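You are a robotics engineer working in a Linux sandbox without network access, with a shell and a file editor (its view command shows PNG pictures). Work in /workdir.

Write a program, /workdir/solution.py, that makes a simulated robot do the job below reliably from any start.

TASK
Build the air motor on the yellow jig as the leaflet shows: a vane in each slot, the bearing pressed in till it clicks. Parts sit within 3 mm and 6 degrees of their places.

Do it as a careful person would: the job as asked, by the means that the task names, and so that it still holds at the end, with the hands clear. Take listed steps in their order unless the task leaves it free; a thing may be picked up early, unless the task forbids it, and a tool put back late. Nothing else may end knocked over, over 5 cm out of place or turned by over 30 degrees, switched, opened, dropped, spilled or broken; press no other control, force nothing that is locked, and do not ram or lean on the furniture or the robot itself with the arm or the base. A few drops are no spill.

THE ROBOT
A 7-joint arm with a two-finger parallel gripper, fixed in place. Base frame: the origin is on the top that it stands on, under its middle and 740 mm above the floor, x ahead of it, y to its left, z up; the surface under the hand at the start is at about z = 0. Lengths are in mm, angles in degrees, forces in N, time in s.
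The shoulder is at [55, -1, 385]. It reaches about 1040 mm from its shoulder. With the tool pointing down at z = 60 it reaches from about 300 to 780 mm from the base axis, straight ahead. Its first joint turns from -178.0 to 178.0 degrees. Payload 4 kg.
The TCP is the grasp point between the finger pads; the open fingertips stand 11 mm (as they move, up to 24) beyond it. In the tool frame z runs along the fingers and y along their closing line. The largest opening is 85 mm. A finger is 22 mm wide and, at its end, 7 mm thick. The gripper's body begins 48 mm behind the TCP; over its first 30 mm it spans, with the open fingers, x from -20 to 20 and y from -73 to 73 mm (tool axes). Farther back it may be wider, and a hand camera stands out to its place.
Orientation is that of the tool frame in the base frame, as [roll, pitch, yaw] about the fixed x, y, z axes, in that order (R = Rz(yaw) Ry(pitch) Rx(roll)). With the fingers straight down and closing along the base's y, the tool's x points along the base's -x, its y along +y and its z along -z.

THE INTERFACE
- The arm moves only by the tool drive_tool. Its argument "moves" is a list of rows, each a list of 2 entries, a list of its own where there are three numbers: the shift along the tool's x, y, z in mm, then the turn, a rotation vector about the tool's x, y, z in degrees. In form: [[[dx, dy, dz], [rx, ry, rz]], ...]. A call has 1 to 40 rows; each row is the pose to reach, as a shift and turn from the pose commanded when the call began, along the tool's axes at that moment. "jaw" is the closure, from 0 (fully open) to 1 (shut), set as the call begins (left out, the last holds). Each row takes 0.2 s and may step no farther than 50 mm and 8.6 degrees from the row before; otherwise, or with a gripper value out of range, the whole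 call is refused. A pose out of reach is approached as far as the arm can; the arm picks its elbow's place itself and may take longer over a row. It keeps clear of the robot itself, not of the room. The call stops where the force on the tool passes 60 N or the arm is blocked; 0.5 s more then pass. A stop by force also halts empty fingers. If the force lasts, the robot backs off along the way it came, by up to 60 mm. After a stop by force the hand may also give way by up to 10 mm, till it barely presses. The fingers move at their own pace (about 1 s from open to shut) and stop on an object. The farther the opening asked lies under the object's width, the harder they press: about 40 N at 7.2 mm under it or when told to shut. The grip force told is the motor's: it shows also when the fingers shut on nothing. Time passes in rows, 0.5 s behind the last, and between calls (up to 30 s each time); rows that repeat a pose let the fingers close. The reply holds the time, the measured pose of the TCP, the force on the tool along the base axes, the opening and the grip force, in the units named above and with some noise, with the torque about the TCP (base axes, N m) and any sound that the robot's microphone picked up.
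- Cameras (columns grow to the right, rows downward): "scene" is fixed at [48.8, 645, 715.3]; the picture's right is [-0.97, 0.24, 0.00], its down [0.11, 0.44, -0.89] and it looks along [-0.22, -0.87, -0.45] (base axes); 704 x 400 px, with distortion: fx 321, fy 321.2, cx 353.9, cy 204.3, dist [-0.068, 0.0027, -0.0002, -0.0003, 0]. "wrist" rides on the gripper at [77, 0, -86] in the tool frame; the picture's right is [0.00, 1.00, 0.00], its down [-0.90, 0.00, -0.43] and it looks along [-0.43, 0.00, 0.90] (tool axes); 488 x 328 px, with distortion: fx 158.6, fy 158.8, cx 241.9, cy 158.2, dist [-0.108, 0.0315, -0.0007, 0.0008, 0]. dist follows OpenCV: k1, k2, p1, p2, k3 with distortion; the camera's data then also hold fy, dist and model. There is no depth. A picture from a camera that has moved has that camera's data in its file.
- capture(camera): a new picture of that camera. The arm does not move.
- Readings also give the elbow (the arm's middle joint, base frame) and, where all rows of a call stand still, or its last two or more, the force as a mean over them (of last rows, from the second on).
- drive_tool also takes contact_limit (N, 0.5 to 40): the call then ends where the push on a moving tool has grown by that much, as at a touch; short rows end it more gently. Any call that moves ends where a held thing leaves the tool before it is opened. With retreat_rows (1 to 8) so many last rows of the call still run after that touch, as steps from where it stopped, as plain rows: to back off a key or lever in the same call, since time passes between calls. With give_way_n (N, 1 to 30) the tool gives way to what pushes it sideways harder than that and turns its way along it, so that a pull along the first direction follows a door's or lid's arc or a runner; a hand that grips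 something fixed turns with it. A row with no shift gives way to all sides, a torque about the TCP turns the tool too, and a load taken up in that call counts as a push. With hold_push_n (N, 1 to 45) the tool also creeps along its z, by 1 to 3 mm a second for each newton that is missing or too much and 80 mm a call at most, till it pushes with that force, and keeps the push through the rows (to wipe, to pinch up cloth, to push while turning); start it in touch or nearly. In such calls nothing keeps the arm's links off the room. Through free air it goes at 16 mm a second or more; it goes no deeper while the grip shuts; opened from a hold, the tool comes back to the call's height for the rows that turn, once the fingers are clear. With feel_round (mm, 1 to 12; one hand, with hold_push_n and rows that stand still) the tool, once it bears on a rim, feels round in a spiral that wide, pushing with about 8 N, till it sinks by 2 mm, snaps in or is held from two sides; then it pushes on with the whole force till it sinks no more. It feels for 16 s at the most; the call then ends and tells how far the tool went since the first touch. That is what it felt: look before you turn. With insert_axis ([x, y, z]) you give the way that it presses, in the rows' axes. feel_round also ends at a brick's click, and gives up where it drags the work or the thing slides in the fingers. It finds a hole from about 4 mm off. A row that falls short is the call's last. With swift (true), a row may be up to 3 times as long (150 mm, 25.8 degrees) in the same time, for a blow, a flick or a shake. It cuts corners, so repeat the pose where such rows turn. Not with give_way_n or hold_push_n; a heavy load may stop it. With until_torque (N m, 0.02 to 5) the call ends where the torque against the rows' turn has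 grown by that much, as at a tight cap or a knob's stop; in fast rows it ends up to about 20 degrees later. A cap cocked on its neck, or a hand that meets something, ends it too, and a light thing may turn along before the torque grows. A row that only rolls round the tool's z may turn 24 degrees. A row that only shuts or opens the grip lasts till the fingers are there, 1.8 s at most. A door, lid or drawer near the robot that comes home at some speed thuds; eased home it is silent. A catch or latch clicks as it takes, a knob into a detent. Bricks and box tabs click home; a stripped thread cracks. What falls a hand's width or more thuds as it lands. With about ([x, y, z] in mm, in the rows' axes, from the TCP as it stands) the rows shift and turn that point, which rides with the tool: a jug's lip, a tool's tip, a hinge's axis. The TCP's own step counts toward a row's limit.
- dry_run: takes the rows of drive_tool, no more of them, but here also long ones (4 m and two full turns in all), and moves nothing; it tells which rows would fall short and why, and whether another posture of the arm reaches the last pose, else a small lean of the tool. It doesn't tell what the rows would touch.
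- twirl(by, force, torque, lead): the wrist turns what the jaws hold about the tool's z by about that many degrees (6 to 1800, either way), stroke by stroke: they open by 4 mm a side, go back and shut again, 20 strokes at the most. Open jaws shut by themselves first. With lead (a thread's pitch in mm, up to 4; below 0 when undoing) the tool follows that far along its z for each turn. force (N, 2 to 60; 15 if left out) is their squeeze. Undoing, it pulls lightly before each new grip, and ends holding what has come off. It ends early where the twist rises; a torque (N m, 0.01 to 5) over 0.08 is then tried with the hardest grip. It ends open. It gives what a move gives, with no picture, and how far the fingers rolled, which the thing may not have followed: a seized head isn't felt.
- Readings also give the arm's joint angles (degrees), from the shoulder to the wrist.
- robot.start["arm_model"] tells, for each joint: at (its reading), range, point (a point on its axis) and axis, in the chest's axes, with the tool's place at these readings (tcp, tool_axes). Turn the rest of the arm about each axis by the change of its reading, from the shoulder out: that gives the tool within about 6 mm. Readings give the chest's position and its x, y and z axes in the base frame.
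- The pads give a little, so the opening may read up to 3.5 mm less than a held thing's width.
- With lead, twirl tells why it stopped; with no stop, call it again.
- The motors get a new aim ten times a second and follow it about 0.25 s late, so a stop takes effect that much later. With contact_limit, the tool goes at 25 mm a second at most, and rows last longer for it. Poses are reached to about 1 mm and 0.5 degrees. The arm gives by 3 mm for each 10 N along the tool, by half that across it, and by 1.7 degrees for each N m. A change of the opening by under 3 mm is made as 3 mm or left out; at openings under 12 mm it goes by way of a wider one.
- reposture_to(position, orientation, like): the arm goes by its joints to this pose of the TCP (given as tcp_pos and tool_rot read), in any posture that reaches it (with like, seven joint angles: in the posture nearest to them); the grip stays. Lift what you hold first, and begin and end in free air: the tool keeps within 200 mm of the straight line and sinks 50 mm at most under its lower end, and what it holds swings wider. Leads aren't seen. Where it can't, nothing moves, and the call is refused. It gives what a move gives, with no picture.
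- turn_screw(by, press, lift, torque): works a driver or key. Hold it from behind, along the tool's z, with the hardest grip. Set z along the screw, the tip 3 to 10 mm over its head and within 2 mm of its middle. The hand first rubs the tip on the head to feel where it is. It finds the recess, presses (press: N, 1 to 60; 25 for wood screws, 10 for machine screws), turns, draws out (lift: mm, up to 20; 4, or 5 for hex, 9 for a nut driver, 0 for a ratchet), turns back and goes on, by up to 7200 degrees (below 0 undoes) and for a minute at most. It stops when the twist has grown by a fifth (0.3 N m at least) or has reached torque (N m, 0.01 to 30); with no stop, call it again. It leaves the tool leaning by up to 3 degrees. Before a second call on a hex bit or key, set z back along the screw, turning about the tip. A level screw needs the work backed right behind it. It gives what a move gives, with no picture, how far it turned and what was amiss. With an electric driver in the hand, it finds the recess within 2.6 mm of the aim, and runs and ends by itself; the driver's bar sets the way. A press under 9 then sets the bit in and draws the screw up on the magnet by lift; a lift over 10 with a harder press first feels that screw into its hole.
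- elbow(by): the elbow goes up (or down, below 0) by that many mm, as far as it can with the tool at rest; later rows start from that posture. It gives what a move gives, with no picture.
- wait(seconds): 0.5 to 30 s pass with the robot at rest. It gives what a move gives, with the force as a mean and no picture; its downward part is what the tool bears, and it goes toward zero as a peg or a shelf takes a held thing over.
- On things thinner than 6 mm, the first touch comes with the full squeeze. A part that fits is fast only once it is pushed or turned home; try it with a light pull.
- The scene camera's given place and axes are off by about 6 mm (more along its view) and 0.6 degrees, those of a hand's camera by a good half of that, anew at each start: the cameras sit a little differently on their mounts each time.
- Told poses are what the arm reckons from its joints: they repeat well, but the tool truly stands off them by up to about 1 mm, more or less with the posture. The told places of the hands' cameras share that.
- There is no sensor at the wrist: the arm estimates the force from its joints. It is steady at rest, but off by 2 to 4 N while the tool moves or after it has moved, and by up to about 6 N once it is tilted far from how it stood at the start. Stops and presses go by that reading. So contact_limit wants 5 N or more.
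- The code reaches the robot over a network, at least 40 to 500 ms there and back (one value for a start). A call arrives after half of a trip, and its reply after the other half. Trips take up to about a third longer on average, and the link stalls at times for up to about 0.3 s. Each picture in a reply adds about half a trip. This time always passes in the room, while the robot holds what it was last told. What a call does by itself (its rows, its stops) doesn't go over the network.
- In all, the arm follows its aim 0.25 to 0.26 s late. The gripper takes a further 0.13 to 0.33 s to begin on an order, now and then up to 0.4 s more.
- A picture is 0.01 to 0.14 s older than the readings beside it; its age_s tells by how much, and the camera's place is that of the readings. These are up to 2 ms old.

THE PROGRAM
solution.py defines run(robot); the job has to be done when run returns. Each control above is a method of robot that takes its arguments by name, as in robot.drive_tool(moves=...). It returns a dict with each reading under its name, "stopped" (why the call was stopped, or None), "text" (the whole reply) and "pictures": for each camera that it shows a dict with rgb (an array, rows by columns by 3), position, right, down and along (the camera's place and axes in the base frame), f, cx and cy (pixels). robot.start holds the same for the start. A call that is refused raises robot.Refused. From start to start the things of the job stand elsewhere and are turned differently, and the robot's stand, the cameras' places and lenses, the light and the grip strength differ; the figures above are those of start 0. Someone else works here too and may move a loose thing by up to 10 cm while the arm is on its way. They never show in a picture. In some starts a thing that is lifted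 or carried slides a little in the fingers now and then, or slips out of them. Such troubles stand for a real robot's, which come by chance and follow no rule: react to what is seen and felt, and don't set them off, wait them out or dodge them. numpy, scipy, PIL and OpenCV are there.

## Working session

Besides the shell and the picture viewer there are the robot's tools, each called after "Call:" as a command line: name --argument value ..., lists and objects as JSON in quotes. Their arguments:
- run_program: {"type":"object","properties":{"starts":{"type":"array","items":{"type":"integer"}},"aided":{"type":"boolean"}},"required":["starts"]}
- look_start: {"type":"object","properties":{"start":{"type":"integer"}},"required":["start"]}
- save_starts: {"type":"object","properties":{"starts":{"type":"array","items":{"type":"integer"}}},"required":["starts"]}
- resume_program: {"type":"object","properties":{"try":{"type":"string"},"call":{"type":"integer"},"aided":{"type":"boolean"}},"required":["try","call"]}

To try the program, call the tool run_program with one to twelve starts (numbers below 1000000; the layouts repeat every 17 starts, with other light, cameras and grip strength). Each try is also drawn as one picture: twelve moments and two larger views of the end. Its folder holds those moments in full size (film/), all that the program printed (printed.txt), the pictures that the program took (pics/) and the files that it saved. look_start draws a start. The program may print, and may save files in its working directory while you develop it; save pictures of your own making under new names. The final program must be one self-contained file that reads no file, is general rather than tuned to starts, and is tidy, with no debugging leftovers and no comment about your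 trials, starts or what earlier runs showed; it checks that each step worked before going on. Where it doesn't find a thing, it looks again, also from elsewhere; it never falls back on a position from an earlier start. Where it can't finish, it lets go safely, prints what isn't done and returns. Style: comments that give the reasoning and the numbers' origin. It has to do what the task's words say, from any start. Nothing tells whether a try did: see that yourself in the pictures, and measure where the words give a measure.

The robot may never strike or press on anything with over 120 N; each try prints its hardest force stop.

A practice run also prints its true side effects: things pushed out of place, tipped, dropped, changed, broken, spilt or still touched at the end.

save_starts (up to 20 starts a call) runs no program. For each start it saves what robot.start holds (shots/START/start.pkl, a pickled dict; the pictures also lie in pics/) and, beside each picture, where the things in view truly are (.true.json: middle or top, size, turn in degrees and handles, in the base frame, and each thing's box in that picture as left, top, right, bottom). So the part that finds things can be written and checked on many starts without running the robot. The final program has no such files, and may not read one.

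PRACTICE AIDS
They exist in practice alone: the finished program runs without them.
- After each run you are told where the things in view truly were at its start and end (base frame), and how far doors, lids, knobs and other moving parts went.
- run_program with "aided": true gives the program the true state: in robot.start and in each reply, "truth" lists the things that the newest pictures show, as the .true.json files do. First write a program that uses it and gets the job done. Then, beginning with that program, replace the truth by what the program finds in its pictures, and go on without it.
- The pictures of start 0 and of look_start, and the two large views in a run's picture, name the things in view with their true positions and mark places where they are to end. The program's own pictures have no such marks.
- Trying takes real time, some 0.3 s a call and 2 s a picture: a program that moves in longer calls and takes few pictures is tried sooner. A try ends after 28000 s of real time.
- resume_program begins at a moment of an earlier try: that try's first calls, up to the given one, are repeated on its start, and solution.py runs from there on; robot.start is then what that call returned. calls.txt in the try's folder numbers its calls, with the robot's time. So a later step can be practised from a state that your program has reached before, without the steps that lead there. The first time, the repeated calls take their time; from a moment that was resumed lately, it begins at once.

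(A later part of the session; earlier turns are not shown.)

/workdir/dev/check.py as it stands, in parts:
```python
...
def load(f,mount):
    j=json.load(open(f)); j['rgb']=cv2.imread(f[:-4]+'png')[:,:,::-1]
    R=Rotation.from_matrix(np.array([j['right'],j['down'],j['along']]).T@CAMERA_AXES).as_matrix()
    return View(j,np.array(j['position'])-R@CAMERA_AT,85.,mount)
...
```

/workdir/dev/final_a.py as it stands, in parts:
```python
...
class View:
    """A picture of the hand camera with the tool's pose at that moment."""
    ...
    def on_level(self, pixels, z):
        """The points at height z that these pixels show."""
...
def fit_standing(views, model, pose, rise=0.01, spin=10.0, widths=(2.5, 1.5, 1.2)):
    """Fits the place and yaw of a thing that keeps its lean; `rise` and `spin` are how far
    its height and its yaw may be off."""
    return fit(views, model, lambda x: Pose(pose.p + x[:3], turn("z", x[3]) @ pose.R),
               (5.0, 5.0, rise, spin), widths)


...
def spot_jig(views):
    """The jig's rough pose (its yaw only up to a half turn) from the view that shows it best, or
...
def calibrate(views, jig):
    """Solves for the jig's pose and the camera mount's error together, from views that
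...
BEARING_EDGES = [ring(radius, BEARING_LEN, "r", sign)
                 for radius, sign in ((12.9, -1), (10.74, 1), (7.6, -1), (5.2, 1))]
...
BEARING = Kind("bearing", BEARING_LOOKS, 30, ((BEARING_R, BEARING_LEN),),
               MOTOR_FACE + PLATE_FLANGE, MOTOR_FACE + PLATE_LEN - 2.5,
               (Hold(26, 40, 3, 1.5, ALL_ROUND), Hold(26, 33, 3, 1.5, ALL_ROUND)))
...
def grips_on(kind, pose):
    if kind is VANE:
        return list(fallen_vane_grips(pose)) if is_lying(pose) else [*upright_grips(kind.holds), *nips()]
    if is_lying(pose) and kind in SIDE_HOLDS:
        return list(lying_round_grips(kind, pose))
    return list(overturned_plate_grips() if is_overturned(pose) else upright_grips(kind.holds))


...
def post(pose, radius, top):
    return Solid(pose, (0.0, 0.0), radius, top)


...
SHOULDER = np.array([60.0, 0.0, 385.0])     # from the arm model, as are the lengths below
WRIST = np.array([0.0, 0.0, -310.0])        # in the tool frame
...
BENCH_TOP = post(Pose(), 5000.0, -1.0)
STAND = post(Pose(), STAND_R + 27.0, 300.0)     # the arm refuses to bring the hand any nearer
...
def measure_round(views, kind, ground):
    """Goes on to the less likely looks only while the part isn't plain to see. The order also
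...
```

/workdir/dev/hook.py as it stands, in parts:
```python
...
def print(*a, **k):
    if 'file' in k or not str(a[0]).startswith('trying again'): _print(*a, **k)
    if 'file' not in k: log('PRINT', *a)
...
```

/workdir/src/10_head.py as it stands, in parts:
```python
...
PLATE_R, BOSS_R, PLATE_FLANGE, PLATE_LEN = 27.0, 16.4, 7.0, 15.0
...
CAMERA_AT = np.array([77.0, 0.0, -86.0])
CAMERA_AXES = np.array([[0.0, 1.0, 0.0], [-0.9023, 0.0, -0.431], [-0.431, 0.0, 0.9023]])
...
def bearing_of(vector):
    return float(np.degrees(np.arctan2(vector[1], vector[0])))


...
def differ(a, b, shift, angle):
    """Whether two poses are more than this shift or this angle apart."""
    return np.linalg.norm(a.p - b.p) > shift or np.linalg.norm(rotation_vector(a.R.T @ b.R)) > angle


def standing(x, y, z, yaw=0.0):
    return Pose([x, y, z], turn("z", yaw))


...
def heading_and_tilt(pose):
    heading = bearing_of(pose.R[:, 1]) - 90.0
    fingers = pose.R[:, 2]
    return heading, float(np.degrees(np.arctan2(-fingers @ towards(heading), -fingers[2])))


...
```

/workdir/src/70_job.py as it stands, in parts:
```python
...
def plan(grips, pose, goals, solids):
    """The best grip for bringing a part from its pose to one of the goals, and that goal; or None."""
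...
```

```bash
cd /workdir && sed -n 1520,1980p solution.py
```

```text
    poses = [lying(np.array([near[0], near[1], ground + z]), half, a, 90.0)
             for z in range(2, 35, 4) for a in range(0, 180, 9)]
    pose, _ = scan(views, edges, poses, 15.0, 2.5, span=2.0)
    middle, direction, fits = VANE.middle(pose), bearing_of(pose.R[:, 2]), []
    for roll in (90.0, 0.0):
        poses = [lying(middle + z * UP, half, direction + a, roll, pitch)
                 for z in (-6, -3, 0, 3) for a in (-4, 0, 4) for pitch in range(-50, 51, 10)]
        pose, _ = scan(views, edges, poses, 3.0, 1.5, span=1.5)
        pose, _ = fit_free(views, edges, pose, half, (3, 3, 3), (5, 5, 0.1))
        upward = pose.R[:, 2] * np.sign(pose.R[2, 2])
        pitch = np.degrees(np.arcsin(upward[2]))
        # With nothing near to hold it up it lies on the bench, though shadow may hide its lower part.
        alone = gap(pose(np.linspace(ORIGIN, VANE_LEN * UP, 9)) * (1, 1, 0), things) > 8.0
        pose = lying(VANE.middle(pose), half, bearing_of(upward), roll, 0.0 if alone or pitch < 7.0 else pitch)
        pose = pose.shifted(-VANE.hull(pose)[:, 2].min() * UP) if alone else settled(VANE, pose)
        fits.append(fit_standing(views, edges, pose, spin=5.0))
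    return fits


# ---------------------------------------------------------------- handling

# Where to try a vane, along and across its slot. The steps are smaller than the play that
# it has even where the bore is narrowest: about 2 along the slot and 1 across it.
TAPS = sorted(((1.3 * i, 0.8 * j) for i in range(-2, 3) for j in range(-3, 4)),
              key=lambda tap: np.hypot(*tap))[:21]
# How far a free vane creeps outward while the rotor turns by so many degrees, at any speed; from pictures.
CREEP = {0: 0.0, 60: 1.4, 120: 3.3, 180: 5.0}


def crowding(pose, grip, solids):
    """The cost of a hand pose for the little room round it; infinite if there is none."""
    room = gap(pose(hand_points(grip.width, grip.opening)), solids)
    return np.inf if room < 2.0 else 0.7 * max(10.0 - room, 0.0)


def plan(grips, pose, goals, solids):
    """The best grip for bringing a part from its pose to one of the goals, and that goal; or None."""
    options = []
    for grip in grips:
        cost = grip.cost + strain(pose @ grip.pose)
        if np.isfinite(cost):
            options += [(cost + strain(goal @ grip.pose), grip, goal) for goal in goals]
    best, least, at_pick = None, np.inf, {}
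    for cost, grip, goal in sorted(options, key=lambda option: option[0]):
        if cost >= least:       # crowding, which is slow to work out, can only add to it
            break
        if id(grip) not in at_pick:
            at_pick[id(grip)] = crowding(pose @ grip.pose, grip, solids)
        cost += at_pick[id(grip)]
        if cost < least:
            cost += crowding(goal @ grip.pose, grip, solids)
        if cost < least:
            best, least = (grip, goal), cost
    return best


class Fitter:
    """Takes parts from the bench and puts them into the motor."""

    def __init__(self, arm):
        self.arm = arm
        self.bench = Bench(arm)
        self.kind = self.grip = self.origin = None  # the part in hand, and where it was taken
        self.held = None                            # its pose in the tool frame
        self.missed = None                          # where a vane was last reached for in vain
        self.failures = []                          # the tool's poses in which a grip has failed
        self.lost = 0                               # fallen vanes that are left till the last

    def holding(self):
        return self.held is not None and abs(self.arm.opening - self.grip.width) < min(2.5, self.grip.width / 2)

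    def check_hold(self):
        if not self.holding():
            raise Trouble("the %s is not in the fingers" % self.kind.name)

    def hold_as(self, held):
        self.held, self.arm.load = held, self.kind.hull(held)

    def take(self, kind, pose, grip):
        arm, goal = self.arm, pose @ grip.pose
        self.kind, self.grip, self.origin = kind, grip, pose
        arm.travel(arm.raised(goal), jaw=closure(grip.opening))
        if kind is VANE and is_lying(pose):
            goal = goal.shifted(-1.5 * UP)      # so low a thing is only caught with the tips on the bench
        left = arm.lower(goal)
        if left > 2.5:
            raise Missed("the fingers met something on the way to the " + kind.name)
        arm.jaws(0.0)
        held = arm.pose.inverse() @ pose
        # The fingers have pushed the part to their middle.
        self.hold_as(held.shifted([0.0, -kind.middle(held)[1], 0.0]))
        if not self.holding():
            raise Missed("the fingers didn't shut on the " + kind.name)
        if kind is not VANE and is_upright(pose):       # of others too little shows between the fingers
            self.look_at_hold(first=True)

    def look_at_hold(self, first=False):
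        """Measures the part in the fingers, where it may have been pushed or have slid."""
        view = self.arm.look()
        tool, kind = self.arm.pose, self.kind
        expected = tool @ self.held
        edges = kind.looks[0].edges
        if first:       # it still stands on the bench
            pose, _ = scan([view], edges, [expected], 3.0, 0.5)
            pose, share = fit_standing([view], edges, pose, spin=3.0)
        else:
            pose, _ = scan([view], edges, [expected], 12.0, 0.5, axes=np.array([UP, 0.1 * tool.R[:, 1]]))
            pose, share = fit_free([view], edges, pose, kind.length, (0.7, 0.7, 2.0), (1.0, 1.0, 2.0))
        # Up in the air one picture is less sure, so only a clear slide is taken over.
        if share > 0.6 and (first or np.linalg.norm(kind.middle(pose) - kind.middle(expected)) > 2.0):
            self.hold_as(tool.inverse() @ pose)

    def carry(self, goal):
        """Brings the held part over a goal, and checks that it came along."""
        self.arm.carry(goal @ self.held.inverse(), self.bench.things(without=self.origin))
        self.check_hold()

    def let_go(self):
        """Opens and rises, and notes where to look for the part."""
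        arm, bench, kind = self.arm, self.bench, self.kind
        bench.guesses[kind] = [arm.pose @ self.held if self.holding() else self.origin]
        bench.left_at_jig = kind is not VANE and self.held is not None and apart(arm.pose.p, bench.jig.p) < 80.0
        self.held, arm.load = None, np.zeros((0, 3))
        arm.jaws(self.grip.opening)
        arm.move(arm.raised(arm.aim))

    def set_down(self, goal):
        self.carry(goal)
        self.arm.lower(goal.shifted(-2.0 * UP) @ self.held.inverse())
        self.let_go()

    def back_out(self):
        """After a failure, a part that is still held goes back to where it was, or else straight down."""
        arm = self.arm
        if self.holding():
            with suppress(Trouble):
                return self.set_down(self.origin)
        if self.holding():
            arm.lower(arm.aim.shifted(-arm.aim(arm.load)[:, 2].min() * UP))
        self.let_go()

    def set_in(self, goal):
        """Lowers the part to its goal. Where it comes to bear on a rim, the hand feels round."""
        arm, kind = self.arm, self.kind
        # Brought in a little to the back, the rotor need not be lifted over the dowel pin.
        self.carry(goal.shifted(20.0 * self.bench.jig.R[:, 1]) if kind is ROTOR else goal)
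        for spin in (0.0, 2.5, -2.5):
            target = goal @ standing(0, 0, -1.5, spin) @ self.held.inverse()
            left = arm.lower(target) - 1.5
            for _ in range(2):
                if left > 2.5 and self.holding():
                    arm.feel_round(3.0, 8.0)
                    before, left = left, arm.pose.p[2] - target.p[2] - 1.5
                    if before - left < 2.0:
                        break
            self.check_hold()
            if left < 2.5:
                return self.let_go()
            arm.lift(4.0)
            self.look_at_hold()
        raise Trouble("the %s doesn't go in" % kind.name)

    def tap_in(self, goal):
        """Tries a vane at a slot and, while it lands on the lip, a little to each side."""
        arm = self.arm
        self.carry(goal)
        for along, across in TAPS:
            target = goal @ Pose([along, across, 0.0]) @ self.held.inverse()
            left = arm.lower(target)
            self.check_hold()
            if left < 5.0:      # on the lip it would be 9 at least
                return self.let_go()
            arm.lift(3.0)
        raise Trouble("the vane doesn't go into its slot")

    def resting_poses(self, kind, pose):
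        """Where a part can be put down to take it anew: a vane from the rack in another of its
        slots, anything else as it lies or stands now, but turned every way on a free spot."""
        bench = self.bench
        if kind is VANE and pose.R[2, 2] > 0.99:
            return [slot @ standing(0, 0, 0, yaw) for slot in bench.empty_slots() for yaw in (0, 180)]
        middle = kind.middle(pose)
        spot = bench.free_spot(middle) + (middle[2] - kind.hull(pose)[:, 2].min()) * UP
        return [standing(*spot, angle) @ pose.shifted(-middle) for angle in range(0, 360, 30)]

    def righted_poses(self, kind, pose):
        """Where to stand up a part that has tumbled. An overturned plate can't be turned all the
        way; let go at 70 degrees from flat, as low as the camera allows, it tips the rest."""
        poses, rise = [standing(*ORIGIN, yaw) for yaw in ALL_ROUND], 0.0
        if is_overturned(pose):
            poses = [swing @ Pose(R=turn("y", 180.0 - FLIP)) @ spin for swing in poses[::2] for spin in poses]
            rise = 22.0
        return over_ground(kind, poses, self.bench.free_spot(kind.middle(pose)), [rise])

    def grips(self, kind, pose):
        """The grips on a part. Those like one that has failed cost more; so do those whose
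        closing line slopes, as the hand comes straight down."""
        def extra(tool):
            return 8.0 * sum(not differ(tool, other, 12.0, 25.0) for other in self.failures) + 40.0 * abs(tool.R[2, 1])
        return [grip._replace(cost=grip.cost + extra(pose @ grip.pose)) for grip in grips_on(kind, pose)]

    def route(self, kind, pose, goals):
        """A grip and one of the goals; or, if no grip serves both for taking the part and for
        putting it in, a grip and a place to rest it where one does. None if neither exists."""
        solids = self.bench.solids(without=pose)
        grips = self.grips(kind, pose)
        return (plan(grips, pose, goals, solids)
                or plan(grips, pose, [rest for rest in self.resting_poses(kind, pose)
                                      if plan(grips_on(kind, rest), rest, goals, solids)], solids))

    def bring(self, kind, pose, route):
        """Takes a part and puts it at the route's end; if that fails, back on the bench."""
        if not route:
            raise Trouble("there is no room to take hold of the " + kind.name)
        grip, goal = route
        try:
            self.take(kind, pose, grip)
        except Trouble:
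            self.failures.append(pose @ grip.pose)
            self.let_go()
            raise
        try:
            if kind is VANE and abs(goal.R[2, 2]) > 0.99:
                self.tap_in(goal)
            elif apart(goal.p, self.bench.jig.p) < 1.0:
                self.set_in(goal)
            else:
                self.set_down(goal)
        except Trouble:
            self.back_out()
            raise

    # ------------------------------------------------------------ the leaflet's steps

    def is_home(self, kind, pose):
        """A part gets this far down only with the pin and the shaft through their holes,
        so its height tells more than its turn, which the pin's end makes hard to see."""
        return (is_upright(pose) and apart(pose.p, self.bench.jig.p) < 3.5
                and kind.home - 3.5 < pose.p[2] < kind.release + 2.5)

    def fit_part(self, kind):
        """Brings a round part to the jig, until close pictures show it in its place."""
        bench = self.bench
        goals = [bench.jig @ standing(0, 0, kind.release, yaw) for yaw in range(0, 360, kind.period)]
        for attempt in range(14):
            try:
                pose = bench.locate(kind)
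                if self.is_home(kind, pose):
                    bench.built[kind] = standing(*bench.jig(kind.home * UP), pose.yaw)
                    return
                if kind is CYLINDER and attempt and is_upright(pose) and pose.p[2] < JIG_FLOOR:
                    bench.guesses[ROTOR] = [bench.built.pop(ROTOR)]     # a fall may have knocked it out
                    self.fit_part(ROTOR)
                # A tumbled part is first stood up and measured anew; but not the rotor,
                # which would have to balance on its pinion.
                direct = is_upright(pose) or kind is ROTOR
                self.bring(kind, pose, self.route(kind, pose, goals if direct else self.righted_poses(kind, pose)))
            except Trouble as trouble:
                print("trying again:", trouble)
        raise Stuck("the %s won't go into its place" % kind.name)

    def look_into_motor(self):
        """Gives a vane's place in each empty slot, for the rotor as it is turned now; each filled
        slot's direction with how far its vane has strayed outward; and the place of a vane
        that has fallen across the motor, or None."""
        bench = self.bench
        rotor = bench.built[ROTOR]
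        views = bench.views_of(rotor(ROTOR_FACE * UP))
        poses = [standing(*rotor.p, rotor.yaw + d) for d in range(-30, 30, 4)]
        seen, share = fit_standing(views, FILLED_ROTOR_EDGES, scan(views, FILLED_ROTOR_EDGES, poses, 1.5, 0.75)[0])
        if share < 0.45:
            raise Trouble("the rotor's slots can't be made out")
        bench.built[ROTOR] = standing(*rotor.p, seen.yaw)
        # The rotor's play in the jig is about as large as the pictures' error, so both count alike.
        face = (rotor.p + seen.p) / 2 + ROTOR_FACE * UP
        slots, strays, spots = [], [], []
        for yaw in seen.yaw + np.arange(0.0, 360.0, 60.0):
            radius = vane_in_slot(views, face, yaw)
            if radius is None:
                slots.append(standing(*face + VANE_PLACE * towards(yaw), yaw))
            else:
                strays.append((yaw, radius - VANE_PLACE))
            spots += [face + 14.0 * towards(yaw + 30.0), *face + 25.0 * towards(np.array([yaw, yaw + 30.0]))]
        litter = np.array(spots)[warmth_on_motor(views, face, spots + VANE_THICK * UP).min(0) > 0.25]
        return slots, strays, litter.mean(0) if len(litter) else None

    def play(self, yaw):
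        """How far the bore lets a vane stray outward in a slot that points this way."""
        return BORE_R + BORE_SHIFT * towards(yaw) @ self.bench.jig.R[:, 1] - VANE_PLACE - VANE_WIDTH / 2

    def drag(self, pose):
        """Draws a fallen vane 35 mm into the open, under the shut fingertips."""
        arm, solids = self.arm, self.bench.solids()
        hull = VANE.hull(pose)
        body = np.linspace(hull[::2], hull[1::2], 7).reshape(-1, 3)
        body[:, 2] = hull[:, 2].min() + VANE_THICK      # so that what it lies on doesn't count

        def room(way):
            return (sum(gap(body + share * way, solids) for share in (0.15, 0.5, 1.0))
                    - 0.1 * abs(apart(pose.p + way, SHOULDER) - 470.0))
        way = max(35.0 * towards(np.array(ALL_ROUND, float)), key=room)
        route = plan(list(presses_on(pose)), pose, [pose.shifted(way)], solids)
        if not route:
            raise Trouble("there is no room to get at the fallen vane")
        start = pose @ route[0].pose
        arm.travel(arm.raised(start), jaw=1.0)
        arm.lower(start.shifted(-6.0 * UP))
        arm.wipe(way, 8.0)
        arm.move(arm.raised(arm.aim))
        self.bench.guesses[VANE] = [route[1]]

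    def bring_vane(self, pose, route):
        """Brings a vane along its route. If there is none, or if this vane has been missed
        at this same place before, a lying one is drawn elsewhere first."""
        bench, middle = self.bench, VANE.middle(pose)
        again = self.missed is not None and np.linalg.norm(middle - self.missed) < 4.0
        bench.guesses[VANE], self.missed = [pose], None
        if is_lying(pose) and (again or not route):
            return self.drag(pose)
        slot = {k for k, place in enumerate(bench.rack_slots()) if np.linalg.norm(place.p - pose.p) < 1.0}
        try:
            self.bring(VANE, pose, route)
        except Missed:
            self.missed = middle
            if not again:       # the rack may just have been moved
                slot = set()
            raise
        finally:
            bench.racked -= slot

    def clear_motor(self, place):
        """Takes a vane that has fallen on the motor down to the bench."""
        pose = self.bench.measure(VANE, lying(place, VANE_LEN / 2, 0.0, 90.0))
        if pose:
            self.bring_vane(pose, plan(self.grips(VANE, pose), pose, self.resting_poses(VANE, pose),
                                       self.bench.solids()))
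        return bool(pose)

    def next_vane(self, needed):
        """A vane that has fallen goes first, as it may be in the way. If it isn't to be found,
        it is looked for again when the rack is empty."""
        bench = self.bench
        if len(bench.racked) + self.lost < needed or not bench.racked:
            try:
                return bench.locate(VANE)
            except Stuck:
                if not bench.racked:
                    raise
                self.lost += 1
                bench.locate("rack")
        # The roomy slots come first and get the nearest vanes: only an upright hand can nip them.
        return min(bench.racked_vanes(), key=lambda vane: apart(vane.p, SHOULDER))

    def fit_vane(self, slots):
        """Brings one vane to one of these slots, or a step on the way there."""
        bench = self.bench
        bench.locate("rack")
        slots = sorted(slots, key=lambda slot: self.play(slot.yaw))
        choices = [slot.at_height(VANE.release) for slot in slots]
        pose = self.next_vane(len(slots))
        if not is_lying(pose) and self.play(slots[-1].yaw) > 2.5:
            choices.insert(0, slots[-1].at_height(LOW_RELEASE))
        routes = (self.route(VANE, pose, [slot @ standing(0, 0, 0, yaw) @ end for yaw in (0, 180)
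                                          for end in (Pose(), END_FOR_END)]) for slot in choices)
        self.bring_vane(pose, next(filter(None, routes), None))
        bench.guesses[VANE] = [pose for pose in bench.guesses[VANE] if apart(pose.p, bench.jig.p) > BORE_R]

    def tucking_turn(self, strays):
        """A vane that has bounced outward can't be gripped again, but the bore pushes it back in
        when the rotor takes it to the narrow side. Gives the turn that does most for the worst
        vane. One that seems under 2 out is surely within 3, as pictures tell this to about 0.5."""
        def worst(angle):
            return max(min(stray + CREEP[abs(angle)], self.play(yaw + angle)) for yaw, stray in strays)
        if not strays or worst(0) < 2.0:
            return 0
        return min(range(-180, 181, 60), key=lambda angle: worst(angle) + 0.2 * (angle != 0))

    def turn_rotor(self, angle):
        """Turns the rotor by its shaft. Open by 16, the fingers pass inside the dowel pin.
        The shaft lags by about 3 in 100. Vanes that rub on the bore end askew in their slots,
        so the turn goes 3 degrees too far and comes back, which sets them straight."""
        arm, top = self.arm, self.bench.built[ROTOR](ROTOR_LEN * UP)
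        start = hand(top + (tip_reach(2 * SHAFT_R) - 10.0) * UP, bearing_of(top - SHOULDER) + 180.0 - angle / 2)
        arm.travel(arm.raised(start), jaw=closure(16.0))
        try:
            if arm.lower(start) > 2.5:
                raise Trouble("the fingers met something on the way to the shaft")
            arm.jaws(0.0)
            extra = np.copysign(3.0, angle)
            for spin in (1.03 * angle + extra, -extra):
                end = Pose(start.p, turn("z", spin) @ arm.aim.R)
                arm.drive(rows(arm.aim, end, 20.0, spin) + [end], until_torque=0.4)
        finally:
            arm.jaws(16.0)
            arm.move(arm.raised(arm.aim))

    def fit_vanes(self):
        """Fills the slots till the pictures show a vane in each, and in its place. The rotor is
        kept within 2 degrees of its place, since the vanes' own play adds up to 4 to that."""
        bench = self.bench
        for _ in range(40):
            try:
                slots, strays, litter = self.look_into_motor()
                askew = wrap(bench.built[ROTOR].yaw - bench.jig.yaw, 60.0)
                tuck = self.tucking_turn(strays)
                if litter is not None and self.clear_motor(litter):
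                    continue
                if tuck or abs(askew) > 2.0:
                    self.turn_rotor(tuck - askew)
                elif slots:
                    self.fit_vane(slots)
                else:
                    if max(stray for _, stray in strays) > 3.0:
                        print("Not done: a vane stands out of its slot by over 3 mm, and can't be tucked in.")
                    return
            except Trouble as trouble:
                print("trying again:", trouble)
        raise Stuck("not all six vanes are in")

    def press_bearing(self):
        """Presses with a fingertip on either side of the shaft, till the bearing clicks."""
        arm, opening = self.arm, 15.0
        top = self.bench.jig((MOTOR_FACE + PLATE_LEN + tip_reach(opening)) * UP)
        for twist in (0.0, 90.0, -45.0):
            home = hand(top, bearing_of(top - SHOULDER) + 180.0 + twist)
            arm.travel(arm.raised(home), jaw=closure(opening))
            arm.lower(home.shifted(-UP))
            clicked = self.push(home)
            arm.move(arm.raised(home))
            if clicked:
                return
        raise Stuck("the bearing doesn't click")

    def push(self, home):
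        """The arm gives about 1 mm for 2 N, so aiming lower and lower raises the force slowly."""
        arm = self.arm
        for _ in range(20):
            step = arm.aim.inverse() @ home.at_height(arm.aim.p[2] - 2.0)
            arm.order(arm.robot.drive_tool, moves=[[step.p.tolist(), [0, 0, 0]]] * 3)
            arm.aim = arm.pose if arm.reply["stopped"] else arm.aim.shifted(arm.aim.R @ step.p)
            if "snap" in str(arm.reply.get("heard")):
                return True
            if arm.reply["stopped"] or abs(arm.reply["wrist_force"][2]) > 53.0:
                break
        return False


def run(robot):
    arm = Arm(robot)
    todo = ["rotor", "cylinder", "vanes", "end plate", "bearing", "pressing the bearing in"]
    try:
        fitter = Fitter(arm)
        for step in (lambda: fitter.fit_part(ROTOR), lambda: fitter.fit_part(CYLINDER), fitter.fit_vanes,
                     lambda: fitter.fit_part(PLATE), lambda: fitter.fit_part(BEARING), fitter.press_bearing):
            step()
            todo.pop(0)
        print("All parts are in, and the bearing has clicked.")
    except Stuck as stuck:
        print("Stopped: %s. Not done: %s." % (stuck, ", ".join(todo)))
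    with suppress(Trouble):
        arm.move(drawn_in(arm.raised(arm.aim, 200.0)), jaw=0.0)
```

```bash
cd /workdir && wc -l runs/054_start99/calls.txt && ls runs/054_start99/pics | tail -40 && tail -90 runs/054_start99/calls.txt | cut -c1-220
```

```text
265 runs/054_start99/calls.txt
197_wrist.json
197_wrist.png
199_wrist.json
199_wrist.png
211_wrist.json
211_wrist.png
214_wrist.json
214_wrist.png
216_wrist.json
216_wrist.png
218_wrist.json
218_wrist.png
223_wrist.json
223_wrist.png
232_wrist.json
232_wrist.png
234_wrist.json
234_wrist.png
238_wrist.json
238_wrist.png
241_wrist.json
241_wrist.png
252_wrist.json
252_wrist.png
256_wrist.json
256_wrist.png
267_wrist.json
267_wrist.png
270_wrist.json
270_wrist.png
281_wrist.json
281_wrist.png
284_wrist.json
284_wrist.png
291_wrist.json
291_wrist.png
298_wrist.json
298_wrist.png
300_wrist.json
300_wrist.png
176 382.1 s drive_tool
177 382.2 s capture
178 386.9 s drive_tool
179 386.9 s capture
180 389.3 s drive_tool
181 389.3 s capture
182 392.8 s drive_tool
183 395.3 s drive_tool
184 399.9 s drive_tool
185 401.2 s drive_tool
186 401.3 s capture
187 405.4 s drive_tool
188 409.9 s drive_tool
189 412.6 s drive_tool
190 413.8 s drive_tool
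191 415.1 s drive_tool
192 417.3 s drive_tool
193 421.8 s drive_tool
194 421.9 s capture
195 425.4 s drive_tool
196 425.5 s capture
197 429.6 s drive_tool
198 434.2 s drive_tool
199 434.3 s capture
200 438.1 s drive_tool
201 442.6 s drive_tool
202 442.7 s capture
203 445.3 s drive_tool
204 449.8 s drive_tool
205 452.6 s drive_tool
206 457.1 s drive_tool
207 458.7 s drive_tool
208 460.4 s drive_tool
209 462.6 s drive_tool
210 464.5 s drive_tool
211 469.0 s drive_tool
212 469.1 s capture
213 472.9 s drive_tool
214 477.4 s drive_tool
215 477.4 s capture
216 479.7 s drive_tool
217 484.3 s drive_tool
218 487.0 s drive_tool
219 491.6 s drive_tool
220 493.1 s drive_tool
221 494.6 s drive_tool
222 496.8 s drive_tool
223 499.0 s drive_tool
224 503.6 s drive_tool
225 503.6 s capture
226 507.4 s drive_tool
227 511.9 s drive_tool
228 512.0 s capture
229 515.6 s drive_tool
230 520.2 s drive_tool
231 522.9 s drive_tool
232 527.5 s drive_tool
233 529.2 s drive_tool
234 531.2 s drive_tool
235 533.3 s drive_tool
236 535.2 s drive_tool
237 539.7 s drive_tool
238 539.8 s capture
239 543.6 s drive_tool
240 548.1 s drive_tool
241 548.1 s capture
242 550.7 s drive_tool
243 555.2 s drive_tool
244 558.0 s drive_tool
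245 562.5 s drive_tool
246 563.9 s drive_tool
247 563.9 s capture
248 566.1 s drive_tool
249 570.9 s drive_tool
250 572.7 s drive_tool
251 573.9 s drive_tool
252 575.2 s drive_tool
253 578.1 s drive_tool
254 578.1 s capture
255 581.7 s drive_tool
256 581.7 s capture
257 585.8 s drive_tool
258 589.0 s drive_tool
259 590.2 s drive_tool
260 591.3 s drive_tool
261 592.5 s drive_tool
262 593.6 s drive_tool
263 594.7 s drive_tool
264 596.1 s drive_tool
265 597.9 s drive_tool
```

View /workdir/runs/054_start99/film.png

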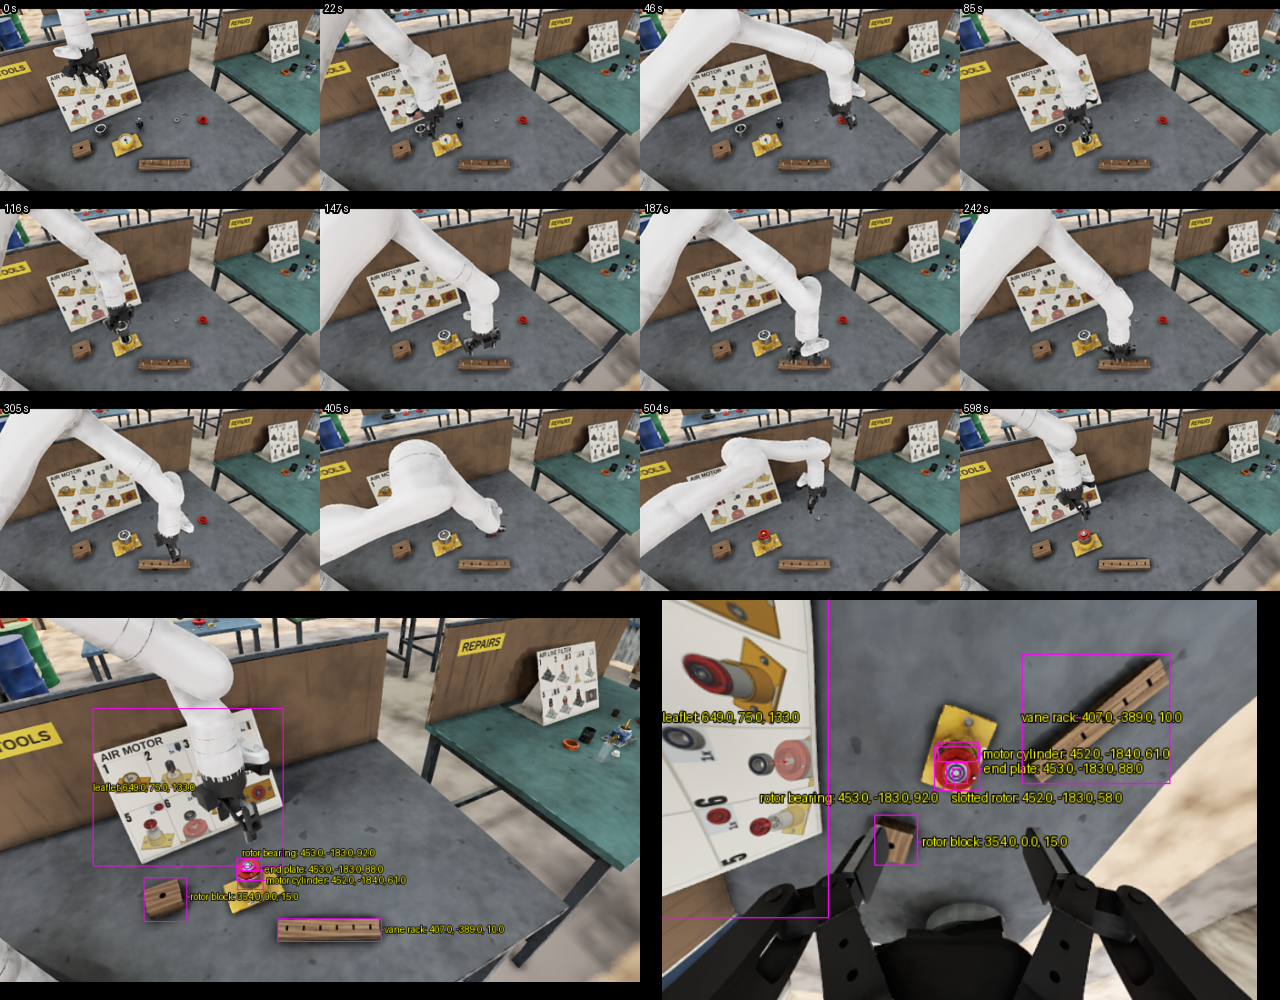

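```bash
cd /workdir && python3 - <<'E'
import cv2, numpy as np, json
ns=[238,241,252,256,267,270,281,284,291]
ims=[]
for n in ns:
    im=cv2.imread(f'runs/054_start99/pics/{n}_wrist.png')
    j=json.load(open(f'runs/054_start99/pics/{n}_wrist.json'))
    print(n,np.round(j['position'],1),np.round(j['along'],2))
    cv2.putText(im,str(n),(5,20),0,0.7,(0,255,255),2)
    ims.append(im)
m=np.vstack([np.hstack(ims[i:i+3]) for i in (0,3,6)])
cv2.imwrite('dev/m.png',m)
E
ls dev; cat dev/check.py
```

```text
238 [ 679.4 -268.3  193.6] [-0.01 -0.43 -0.9 ]
241 [ 585.1 -424.1  193.2] [ 0.38  0.21 -0.9 ]
252 [ 585.1 -423.3  193.6] [ 0.38  0.21 -0.9 ]
256 [ 679.3 -267.3  193.5] [-0.01 -0.43 -0.9 ]
267 [ 679.3 -277.1  193.5] [-0.01 -0.43 -0.9 ]
270 [ 583.8 -430.8  193.1] [ 0.38  0.2  -0.9 ]
281 [ 694.4 -273.6  184.5] [-0.   -0.58 -0.81]
284 [ 605.8 -423.9  184.5] [ 0.51  0.28 -0.81]
291 [ 758.1 -376.1  126.7] [-0.26  0.03 -0.96]
check.py
dv.py
e1.py
e10.py
e11.py
e12.py
e13.py
e14.py
e15.py
e16.py
e17.py
e18.py
e19.py
e2.py
e20.py
e21.py
e22.py
e23.py
e3.py
e4.py
e5.py
e6.py
e7.py
e8.py
e9.py
ed.py
final.sh
final_a.py
fix1.pkl
hook.py
joints.py
lay.py
lib0.py
lib1.py
m.png
m1.png
mk.sh
mont.py
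mount1.pkl
moved.py
moved2.py
ov.py
ov_s.png
ov_w.png
prof.pkl
prof2.pkl
radii.py
seat.py
src_v1
src_v2
src_v3
src_v4
src_v5
strays.pkl
sum.py
sum2.py
t1.py
t10.py
t11.py
t12.py
t13.py
t14.py
t15.py
t16.py
t17.py
t18.py
t19.py
t2.py
t20.py
t21.py
t22.py
t23.py
t24.py
t25.py
t26.py
t27.py
t28.py
t29.py
t3.py
t30.py
t31.py
t32.py
t33.py
t34.py
t35.py
t36.py
t37.py
t38.py
t39.py
t4.py
t40.py
t41.py
t42.py
t43.py
t44.py
t45.py
t46.py
t47.py
t48.py
t49.py
t5.py
t50.py
t51.py
t52.py
t53.py
t54.py
t55.py
t56.py
t57.py
t58.py
t59.py
t6.py
t60.py
t7.py
t8.py
var.py
vis0.py
yaws.py
yaws2.py
exec(open('dev/dv.py').read())
from multiprocessing import Pool
def load(f,mount):
    j=json.load(open(f)); j['rgb']=cv2.imread(f[:-4]+'png')[:,:,::-1]
    R=Rotation.from_matrix(np.array([j['right'],j['down'],j['along']]).T@CAMERA_AXES).as_matrix()
    return View(j,np.array(j['position'])-R@CAMERA_AT,85.,mount)
def one(d):
    F=sorted(glob.glob(d+'/pics/*_wrist.json'))
    V=[load(f,np.zeros(6)) for f in F[1:9]]
    J,mount,share=calibrate(V,spot_jig(V))
    V=[load(f,mount) for f in F[9:]]; face=J(MOTOR_FACE*UP); last=None
    for a,b in zip(V,V[1:]):
        if max(apart(v.tool.p,J.p) for v in (a,b))>70 or min(v.tool.p[2] for v in (a,b))<100: continue
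        poses=[standing(*J(20*UP),J.yaw+k) for k in range(-12,13,4)]
        seen,s=fit_standing([a,b],FILLED_ROTOR_EDGES,scan([a,b],FILLED_ROTOR_EDGES,poses,1.5,.75)[0])
        if s<.6: continue
        r=[vane_in_slot([a,b],(J(20*UP)+seen.p)/2+60*UP,seen.yaw+k) for k in range(0,360,60)]
        if all(r): last=(a,b,r,wrap(seen.yaw-J.yaw,60))
    if not last: return d[5:]+' no picture with six vanes',np.zeros((240,240,3))
    a,b,r,y=last
    im=ortho(b,J.at_height(MOTOR_FACE),30,.25).clip(0,255).astype(np.uint8)
    for k in range(0,360,60):
        q=standing(0,0,0,k)(np.array([[7.7,-1.5,0],[17.7,-1.5,0],[17.7,1.5,0],[7.7,1.5,0]]))
        cv2.polylines(im,[np.int32(np.c_[120+4*q[:,0],120-4*q[:,1]].round())],True,(0,255,0),1,cv2.LINE_AA)
    cv2.putText(im,d[9:],(4,14),0,.5,(255,255,0),1,cv2.LINE_AA)
    return '%s rotor %+.1f off '%(d[5:],y)+' '.join('%+.1f'%(x-VANE_PLACE) for x in r),im
with Pool(2) as P: R=P.map(one,sorted(glob.glob(f'runs/{sys.argv[1]}_*'),key=lambda d:int(d.split('start')[1])))
for t,_ in R: print(t)
show([im for _,im in R],4)
```

View /workdir/dev/m.png

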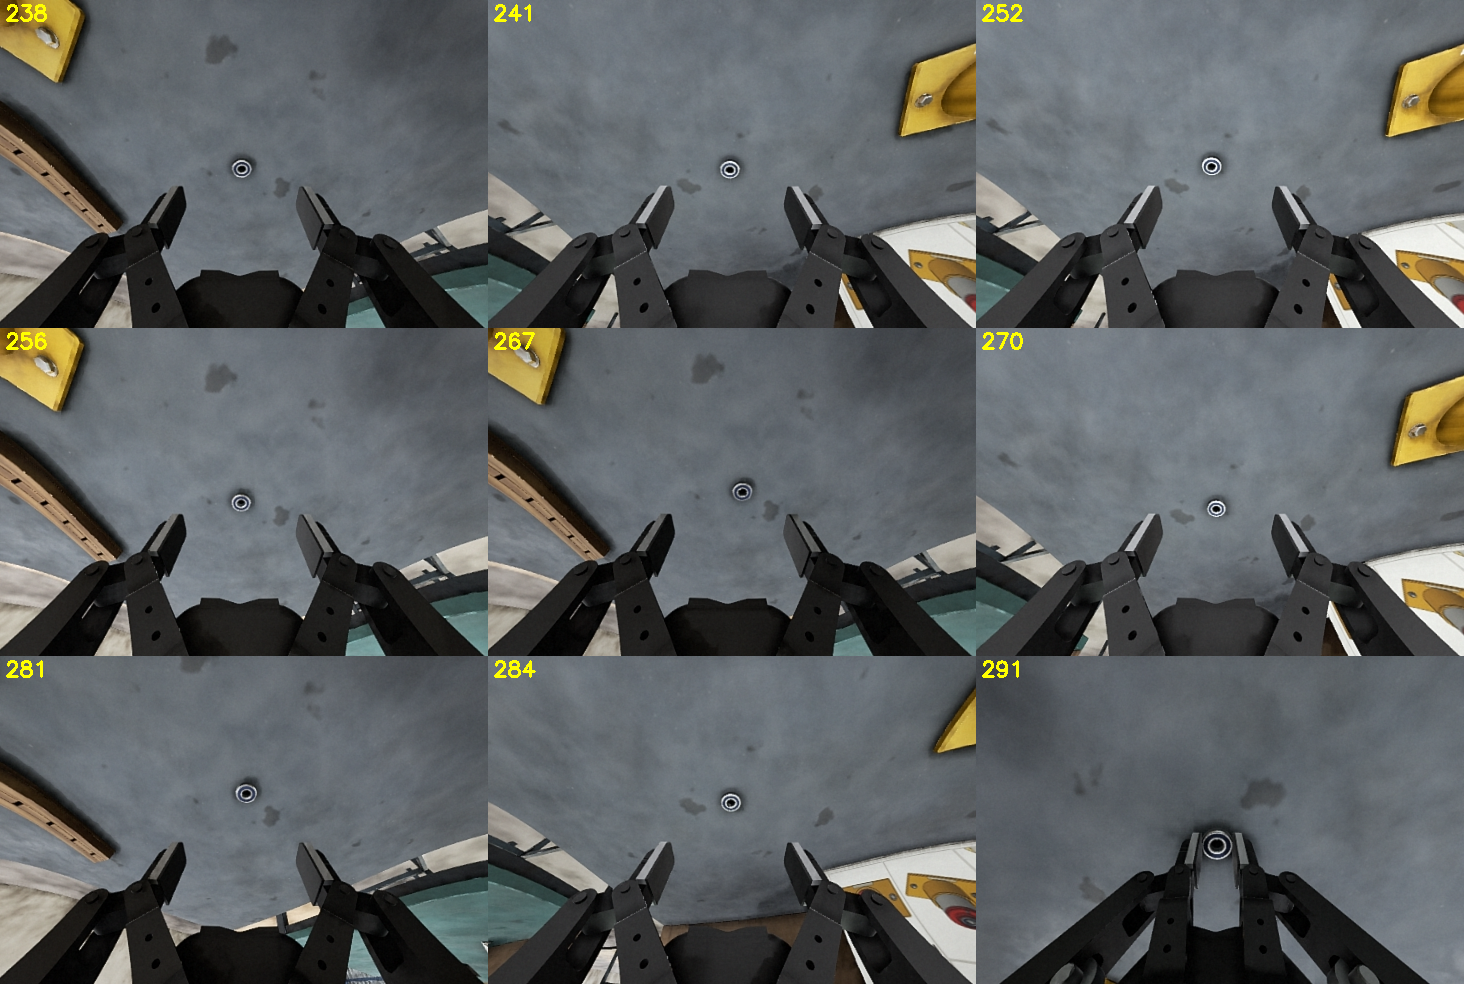

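```bash
cd /workdir && cat dev/dv.py | head -30; cat > dev/t61.py <<'E'
exec(open('dev/dv.py').read())
def load(f,mount):
    j=json.load(open(f)); j['rgb']=cv2.imread(f[:-4]+'png')[:,:,::-1]
    R=Rotation.from_matrix(np.array([j['right'],j['down'],j['along']]).T@CAMERA_AXES).as_matrix()
    return View(j,np.array(j['position'])-R@CAMERA_AT,85.,mount)
d='runs/054_start99'
F=sorted(glob.glob(d+'/pics/*_wrist.json'))
print([f.split('/')[-1][:3] for f in F[:20]])
V=[load(f,np.zeros(6)) for f in F[1:9]]
J,mount,share=calibrate(V,spot_jig(V)); print(J.p,J.yaw,mount.round(2),share)
for pair in [(238,241),(252,256),(267,270),(281,284)]:
    V=[load(d+f'/pics/{n}_wrist.json',mount) for n in pair]
    g=np.array([672,-372,0.])
    g=V[0].on_level([[241,168]],8)[0]*(1,1,0)
    fits=measure_round(V,BEARING,g)
    print(pair,[(p.p.round(1),round(s,2)) for p,s in fits])
    p,s=max(fits,key=lambda f:f[1])
    print('   free',fit_standing(V,BEARING_EDGES,p,rise=4.)[0].p.round(1))
E
python3 dev/t61.py
```

```text
import glob,pickle,json,time,sys,os
exec(''.join(open(f).read() for f in sorted(glob.glob('/workdir/src/[1-8]*.py'))))
np.set_printoptions(suppress=True,linewidth=200)
def old(d,n,mount=np.zeros(6)):
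    o=pickle.load(open(f'{d}/snap_{n}.pkl','rb')); return View(o['pictures']['wrist'],o['arm']['tcp_pos'],o['arm']['gripper_width'],mount)
def startview(s):
    o=pickle.load(open(f'shots/{s}/start.pkl','rb')); return View(o['pictures']['wrist'],o['tcp_pos'],o['gripper_width'],np.zeros(6))
def show(ims,cols,name='dev/m.png'):
    L=[np.clip(i,0,255).astype(np.uint8) for i in ims]
    H=max(i.shape[0] for i in L); W=max(i.shape[1] for i in L)
    L=[np.pad(i,((0,H-i.shape[0]),(0,W-i.shape[1]),(0,0))) for i in L]
    while len(L)%cols: L.append(np.zeros_like(L[0]))
    cv2.imwrite(name,np.vstack([np.hstack(L[i:i+cols]) for i in range(0,len(L),cols)])[:,:,::-1])
def crop(v,c,half,sc,marks=(),text='',gamma=1.):
    c=np.int32(np.round(c)); M=np.array([[sc,0,sc*(half-c[0])],[0,sc,sc*(half-c[1])]],float)
    im=cv2.warpAffine(v.rgb,M,(int(2*half*sc),)*2,flags=cv2.INTER_CUBIC); im=(255*(im.clip(0,255)/255)**gamma).astype(np.uint8)
    for uv in marks:
        for q in uv: cv2.circle(im,tuple(np.int32(np.round((q-c+half)*sc*16))),12,(0,255,0),-1,cv2.LINE_AA,4)
    cv2.putText(im,str(text),(4,16),0,.5,(255,255,0),1,cv2.LINE_AA); return im
def marks(v,model,pose):
    out=[]
    for e in model:
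        p,n,s=edge_in_view(v,e,pose); out.append(p[s])
    return out
def ortho(v,pose,half,res):
    g=np.arange(-half,half+1e-6,res); X,Y=np.meshgrid(g,-g)
    uv=v.project(pose(np.stack([X,Y,0*X],-1))).astype(np.float32); return cv2.remap(v.rgb,uv[...,0],uv[...,1],cv2.INTER_CUBIC)
def snapview(f,mount=None):
    o=pickle.load(open(f,'rb')); v=View(o['pictures']['wrist'],o['arm']['tcp_pos'],o['arm']['gripper_width'],o['mount'] if mount is None else mount); v.truth=o.get('truth') or []; v.name=os.path.basename(f)[5:-4]; v.arm=o['arm']; return v
class Data:
['000', '002', '005', '007', '010', '012', '015', '017', '020', '023', '025', '028', '030', '033', '035', '038', '040', '043', '045', '052']
[ 450.56819929 -183.80451975    0.        ] 134.88702257182473 [-0.67  0.31  2.42 -0.11 -0.12 -0.17] 0.9540229885057471
(238, 241) [(array([ 677.5, -372.7,   -0. ]), 0.97), (array([ 677.6, -367.8,    8. ]), 0.59), (array([ 677.6, -367.8,    8. ]), 0.61)]
   free [ 677.7 -372.8   -0.7]
(252, 256) [(array([ 676.9, -381.4,   -0. ]), 0.99), (array([ 673. , -383.5,    8. ]), 0.62), (array([ 676.9, -376.1,    8. ]), 0.62)]
   free [ 677.1 -381.5   -0.5]
(267, 270) [(array([ 688.9, -371.2,    0. ]), 0.39), (array([ 688.6, -371.8,   -0. ]), 0.36), (array([ 689. , -376.8,    8. ]), 0.6), (array([ 693.9, -374.1,   -0. ]), 1.0), (array([ 694.2, -374.4,   -0.5]), 0.9)]
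   free [ 694.  -374.2   -0.5]
(281, 284) [(array([ 687.5, -428.3,    0. ]), 0.01), (array([ 689.1, -424.7,    3.6]), 0.02), (array([ 704.9, -416.1,    8. ]), 0.06), (array([ 711. , -389.5,    0. ]), 0.16), (array([ 708.6, -397.7,   -1.5]), 0.03)]
   free [ 710.9 -389.2    0.4]
```

```bash
cd /workdir && cat > dev/t62.py <<'E'
exec(open('dev/dv.py').read())
J=standing(450.57,-183.8,0,134.887+180)
goals=[J@standing(0,0,BEARING.release,y) for y in range(0,360,30)]
solids=[BENCH_TOP,STAND,post(J,PLATE_R,87),post(J,BOSS_R,95)]
fails=[]
for p in [(677.5,-372.7),(676.9,-381.4),(693.9,-374.1),(694,-374)]:
    pose=standing(*p,0)
    def extra(tool): return 8.0*sum(not differ(tool,o,12.,25.) for o in fails)+40*abs(tool.R[2,1])
    G=[g._replace(cost=g.cost+extra(pose@g.pose)) for g in grips_on(BEARING,pose)]
    g,goal=plan(G,pose,goals,solids)
    t=pose@g.pose; fails.append(t)
    print(p,g.opening,np.round(heading_and_tilt(t)),t.p.round(1),np.linalg.norm(t(WRIST)-SHOULDER).round(), 'bearing of',bearing_of(t.p-SHOULDER))
E
python3 dev/t62.py; grep -n -i "bearing" runs/055_start99/printed.txt | head -20; ls runs/055_start99 | head -50
```

```text
(677.5, -372.7) 40 [-210.   10.] [ 675.9 -371.8   28.4] 668.0 bearing of -31.116414742299508
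(676.9, -381.4) 40 [-240.   10.] [ 676.  -379.8   28.4] 679.0 bearing of -31.658740605647406
(693.9, -374.1) 40 [-210.   10.] [ 692.3 -373.2   28.4] 682.0 bearing of -30.548589365333676
(694, -374) 40 [-240.   10.] [ 693.1 -372.4   28.4] 690.0 bearing of -30.46722293617643
1:All parts are in, and the bearing has clicked.
calls.txt
film
film.png
log.txt
pics
printed.txt
snap_001_measure_jig-find_jig.pkl
snap_002_measure_jig-find_jig.pkl
snap_003_measure_jig-find_jig.pkl
snap_004_measure_jig-find_jig.pkl
snap_005_measure_jig-find_jig.pkl
snap_006_measure_jig-find_jig.pkl
snap_007_measure_jig-find_jig.pkl
snap_008_measure_jig-find_jig.pkl
snap_009_look_down_on-survey.pkl
snap_010_look_down_on-survey.pkl
snap_011_look_down_on-survey.pkl
snap_012_look_down_on-survey.pkl
snap_013_look_down_on-survey.pkl
snap_014_look_down_on-survey.pkl
snap_015_look_down_on-survey.pkl
snap_016_look_down_on-survey.pkl
snap_017_views_of-measure.pkl
snap_018_views_of-measure.pkl
snap_019_look_at_hold-take.pkl
snap_020_views_of-measure.pkl
snap_021_views_of-measure.pkl
snap_022_views_of-measure.pkl
snap_023_views_of-measure.pkl
snap_024_look_at_hold-take.pkl
snap_025_views_of-measure.pkl
snap_026_views_of-measure.pkl
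snap_027_views_of-look_into_motor.pkl
snap_028_views_of-look_into_motor.pkl
snap_029_views_of-measure.pkl
snap_030_views_of-measure.pkl
snap_031_views_of-look_into_motor.pkl
snap_032_views_of-look_into_motor.pkl
snap_033_views_of-measure.pkl
snap_034_views_of-measure.pkl
snap_035_views_of-look_into_motor.pkl
snap_036_views_of-look_into_motor.pkl
snap_037_views_of-measure.pkl
snap_038_views_of-measure.pkl
snap_039_views_of-look_into_motor.pkl
snap_040_views_of-look_into_motor.pkl
snap_041_views_of-measure.pkl
snap_042_views_of-measure.pkl
snap_043_views_of-look_into_motor.pkl
snap_044_views_of-look_into_motor.pkl
```

```bash
cd /workdir && cat > solution.py <<'E'
import numpy as np
def show(t,r): print(t,{k:r.get(k) for k in ('clock','tcp_pos','tool_rot','wrist_force','gripper_width','grasp_force','stopped','joint angles')})
def run(robot):
    show('start',robot.start)
    robot.capture(camera='wrist')
    for j in (0.62,0.70,0.74,1.0):
        show(j,robot.drive_tool(moves=[[[0,0,0],[0,0,0]]],jaw=j))
        robot.capture(camera='wrist')
E
```

```text
(no output)
```

Call:
resume_program --try "054_start99" --call 206 --aided true

```text
start 99: the program ran to its end; ended at 463 s after 9 calls; force stops 0; side effects: vane bearing is still touched; picture: runs/056_start99/film.png
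truly, at the start (base frame, mm): slotted rotor middle [571.0, -203.0, 38.0], turned -47.0 degrees; motor cylinder middle [478.0, -27.0, 19.0], turned 165.0 degrees; fibre vane middle [378.0, -304.0, 25.0], turned 19.0 degrees; fibre vane middle [390.0, -338.0, 25.0], turned 19.0 degrees; fibre vane middle [401.0, -372.0, 25.0], turned 19.0 degrees; fibre vane middle [413.0, -406.0, 25.0], turned 19.0 degrees; fibre vane middle [425.0, -440.0, 25.0], turned 19.0 degrees; fibre vane middle [437.0, -474.0, 25.0], turned 19.0 degrees; end plate middle [725.0, -509.0, 8.0], turned 166.0 degrees; rotor bearing middle [679.0, -372.0, 4.0], turned 90.0 degrees; rotor block middle [354.0, 0.0, 15.0], turned -45.0 degrees; leaflet middle [649.0, 75.0, 133.0], turned -39.0 degrees; vane rack middle [407.0, -389.0, 10.0], turned -71.0 degrees
truly, at the end (base frame, mm): slotted rotor middle [452.0, -183.0, 58.0], turned 15.0 degrees; motor cylinder middle [452.0, -184.0, 61.0], turned -44.0 degrees; end plate middle [452.0, -183.0, 88.0], turned -44.0 degrees; rotor bearing middle [680.0, -376.0, 4.0], turned 86.0 degrees; vane rack middle [407.0, -389.0, 10.0], turned -71.0 degrees; leaflet middle [649.0, 75.0, 133.0], turned -39.0 degrees
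start {'clock': 457.1, 'tcp_pos': [676.7, -371.6, 28.4], 'tool_rot': [180.0, -9.8, -21.0], 'wrist_force': [0.2, -0.1, 0.2], 'gripper_width': 40.6, 'grasp_force': 0.0, 'stopped': None, 'joint angles': [-34.4, 74.1, -6.9, 48.7, 6.2, 47.9, 8.2]}
0.62 {'clock': 458.4, 'tcp_pos': [676.7, -371.6, 28.5], 'tool_rot': [180.0, -9.8, -21.0], 'wrist_force': [0.2, -0.2, 0.2], 'gripper_width': 32.4, 'grasp_force': 0.1, 'stopped': None, 'joint angles': [-34.4, 74.1, -6.9, 48.7, 6.2, 47.9, 8.2]}
0.7 {'clock': 459.4, 'tcp_pos': [677.3, -371.7, 29.0], 'tool_rot': [180.0, -9.8, -21.0], 'wrist_force': [0.2, -0.8, 0.9], 'gripper_width': 25.7, 'grasp_force': 0.4, 'stopped': None, 'joint angles': [-34.4, 74.0, -6.9, 48.7, 6.3, 47.9, 8.2]}
0.74 {'clock': 461.0, 'tcp_pos': [678.3, -371.5, 32.3], 'tool_rot': [179.8, -9.9, -21.0], 'wrist_force': [-0.6, 0.2, 0.6], 'gripper_width': 22.2, 'grasp_force': 0.1, 'stopped': 'stopped in row 1: the held thing left the tool; the commanded pose is now the measured one', 'joint angles': [-34.2, 73.7, -6.8, 48.8, 6.3, 48.0, 8.1]}
1.0 {'clock': 462.6, 'tcp_pos': [678.3, -371.4, 32.6], 'tool_rot': [179.9, -9.9, -21.0], 'wrist_force': [-0.2, -0.4, 0.3], 'gripper_width': 0.0, 'grasp_force': 34.5, 'stopped': None, 'joint angles': [-34.3, 73.7, -6.9, 48.8, 6.3, 48.1, 8.1]}
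```

```bash
cd /workdir && cp solution.py dev/probe1.py; cp dev/final_a.py solution.py; md5sum solution.py; ls runs/056_start99 runs/056_start99/pics; python3 - <<'E'
import cv2, numpy as np, glob
F=sorted(glob.glob('/workdir/runs/056_start99/pics/*_wrist.png'))[-5:]
ims=[cv2.resize(cv2.imread(f)[150:240,196:286],None,fx=4,fy=4,interpolation=cv2.INTER_CUBIC) for f in F]
cv2.imwrite('/workdir/dev/m.png',(255*(np.hstack(ims)/255)**.6).astype(np.uint8))
E
```

```text
a448407bee61d836a12c944508ee64d9  solution.py
runs/056_start99:
calls.txt
film
film.png
pics
printed.txt
solution.py

runs/056_start99/pics:
248_wrist.json
248_wrist.png
250_wrist.json
250_wrist.png
252_wrist.json
252_wrist.png
254_wrist.json
254_wrist.png
256_wrist.json
256_wrist.png
```

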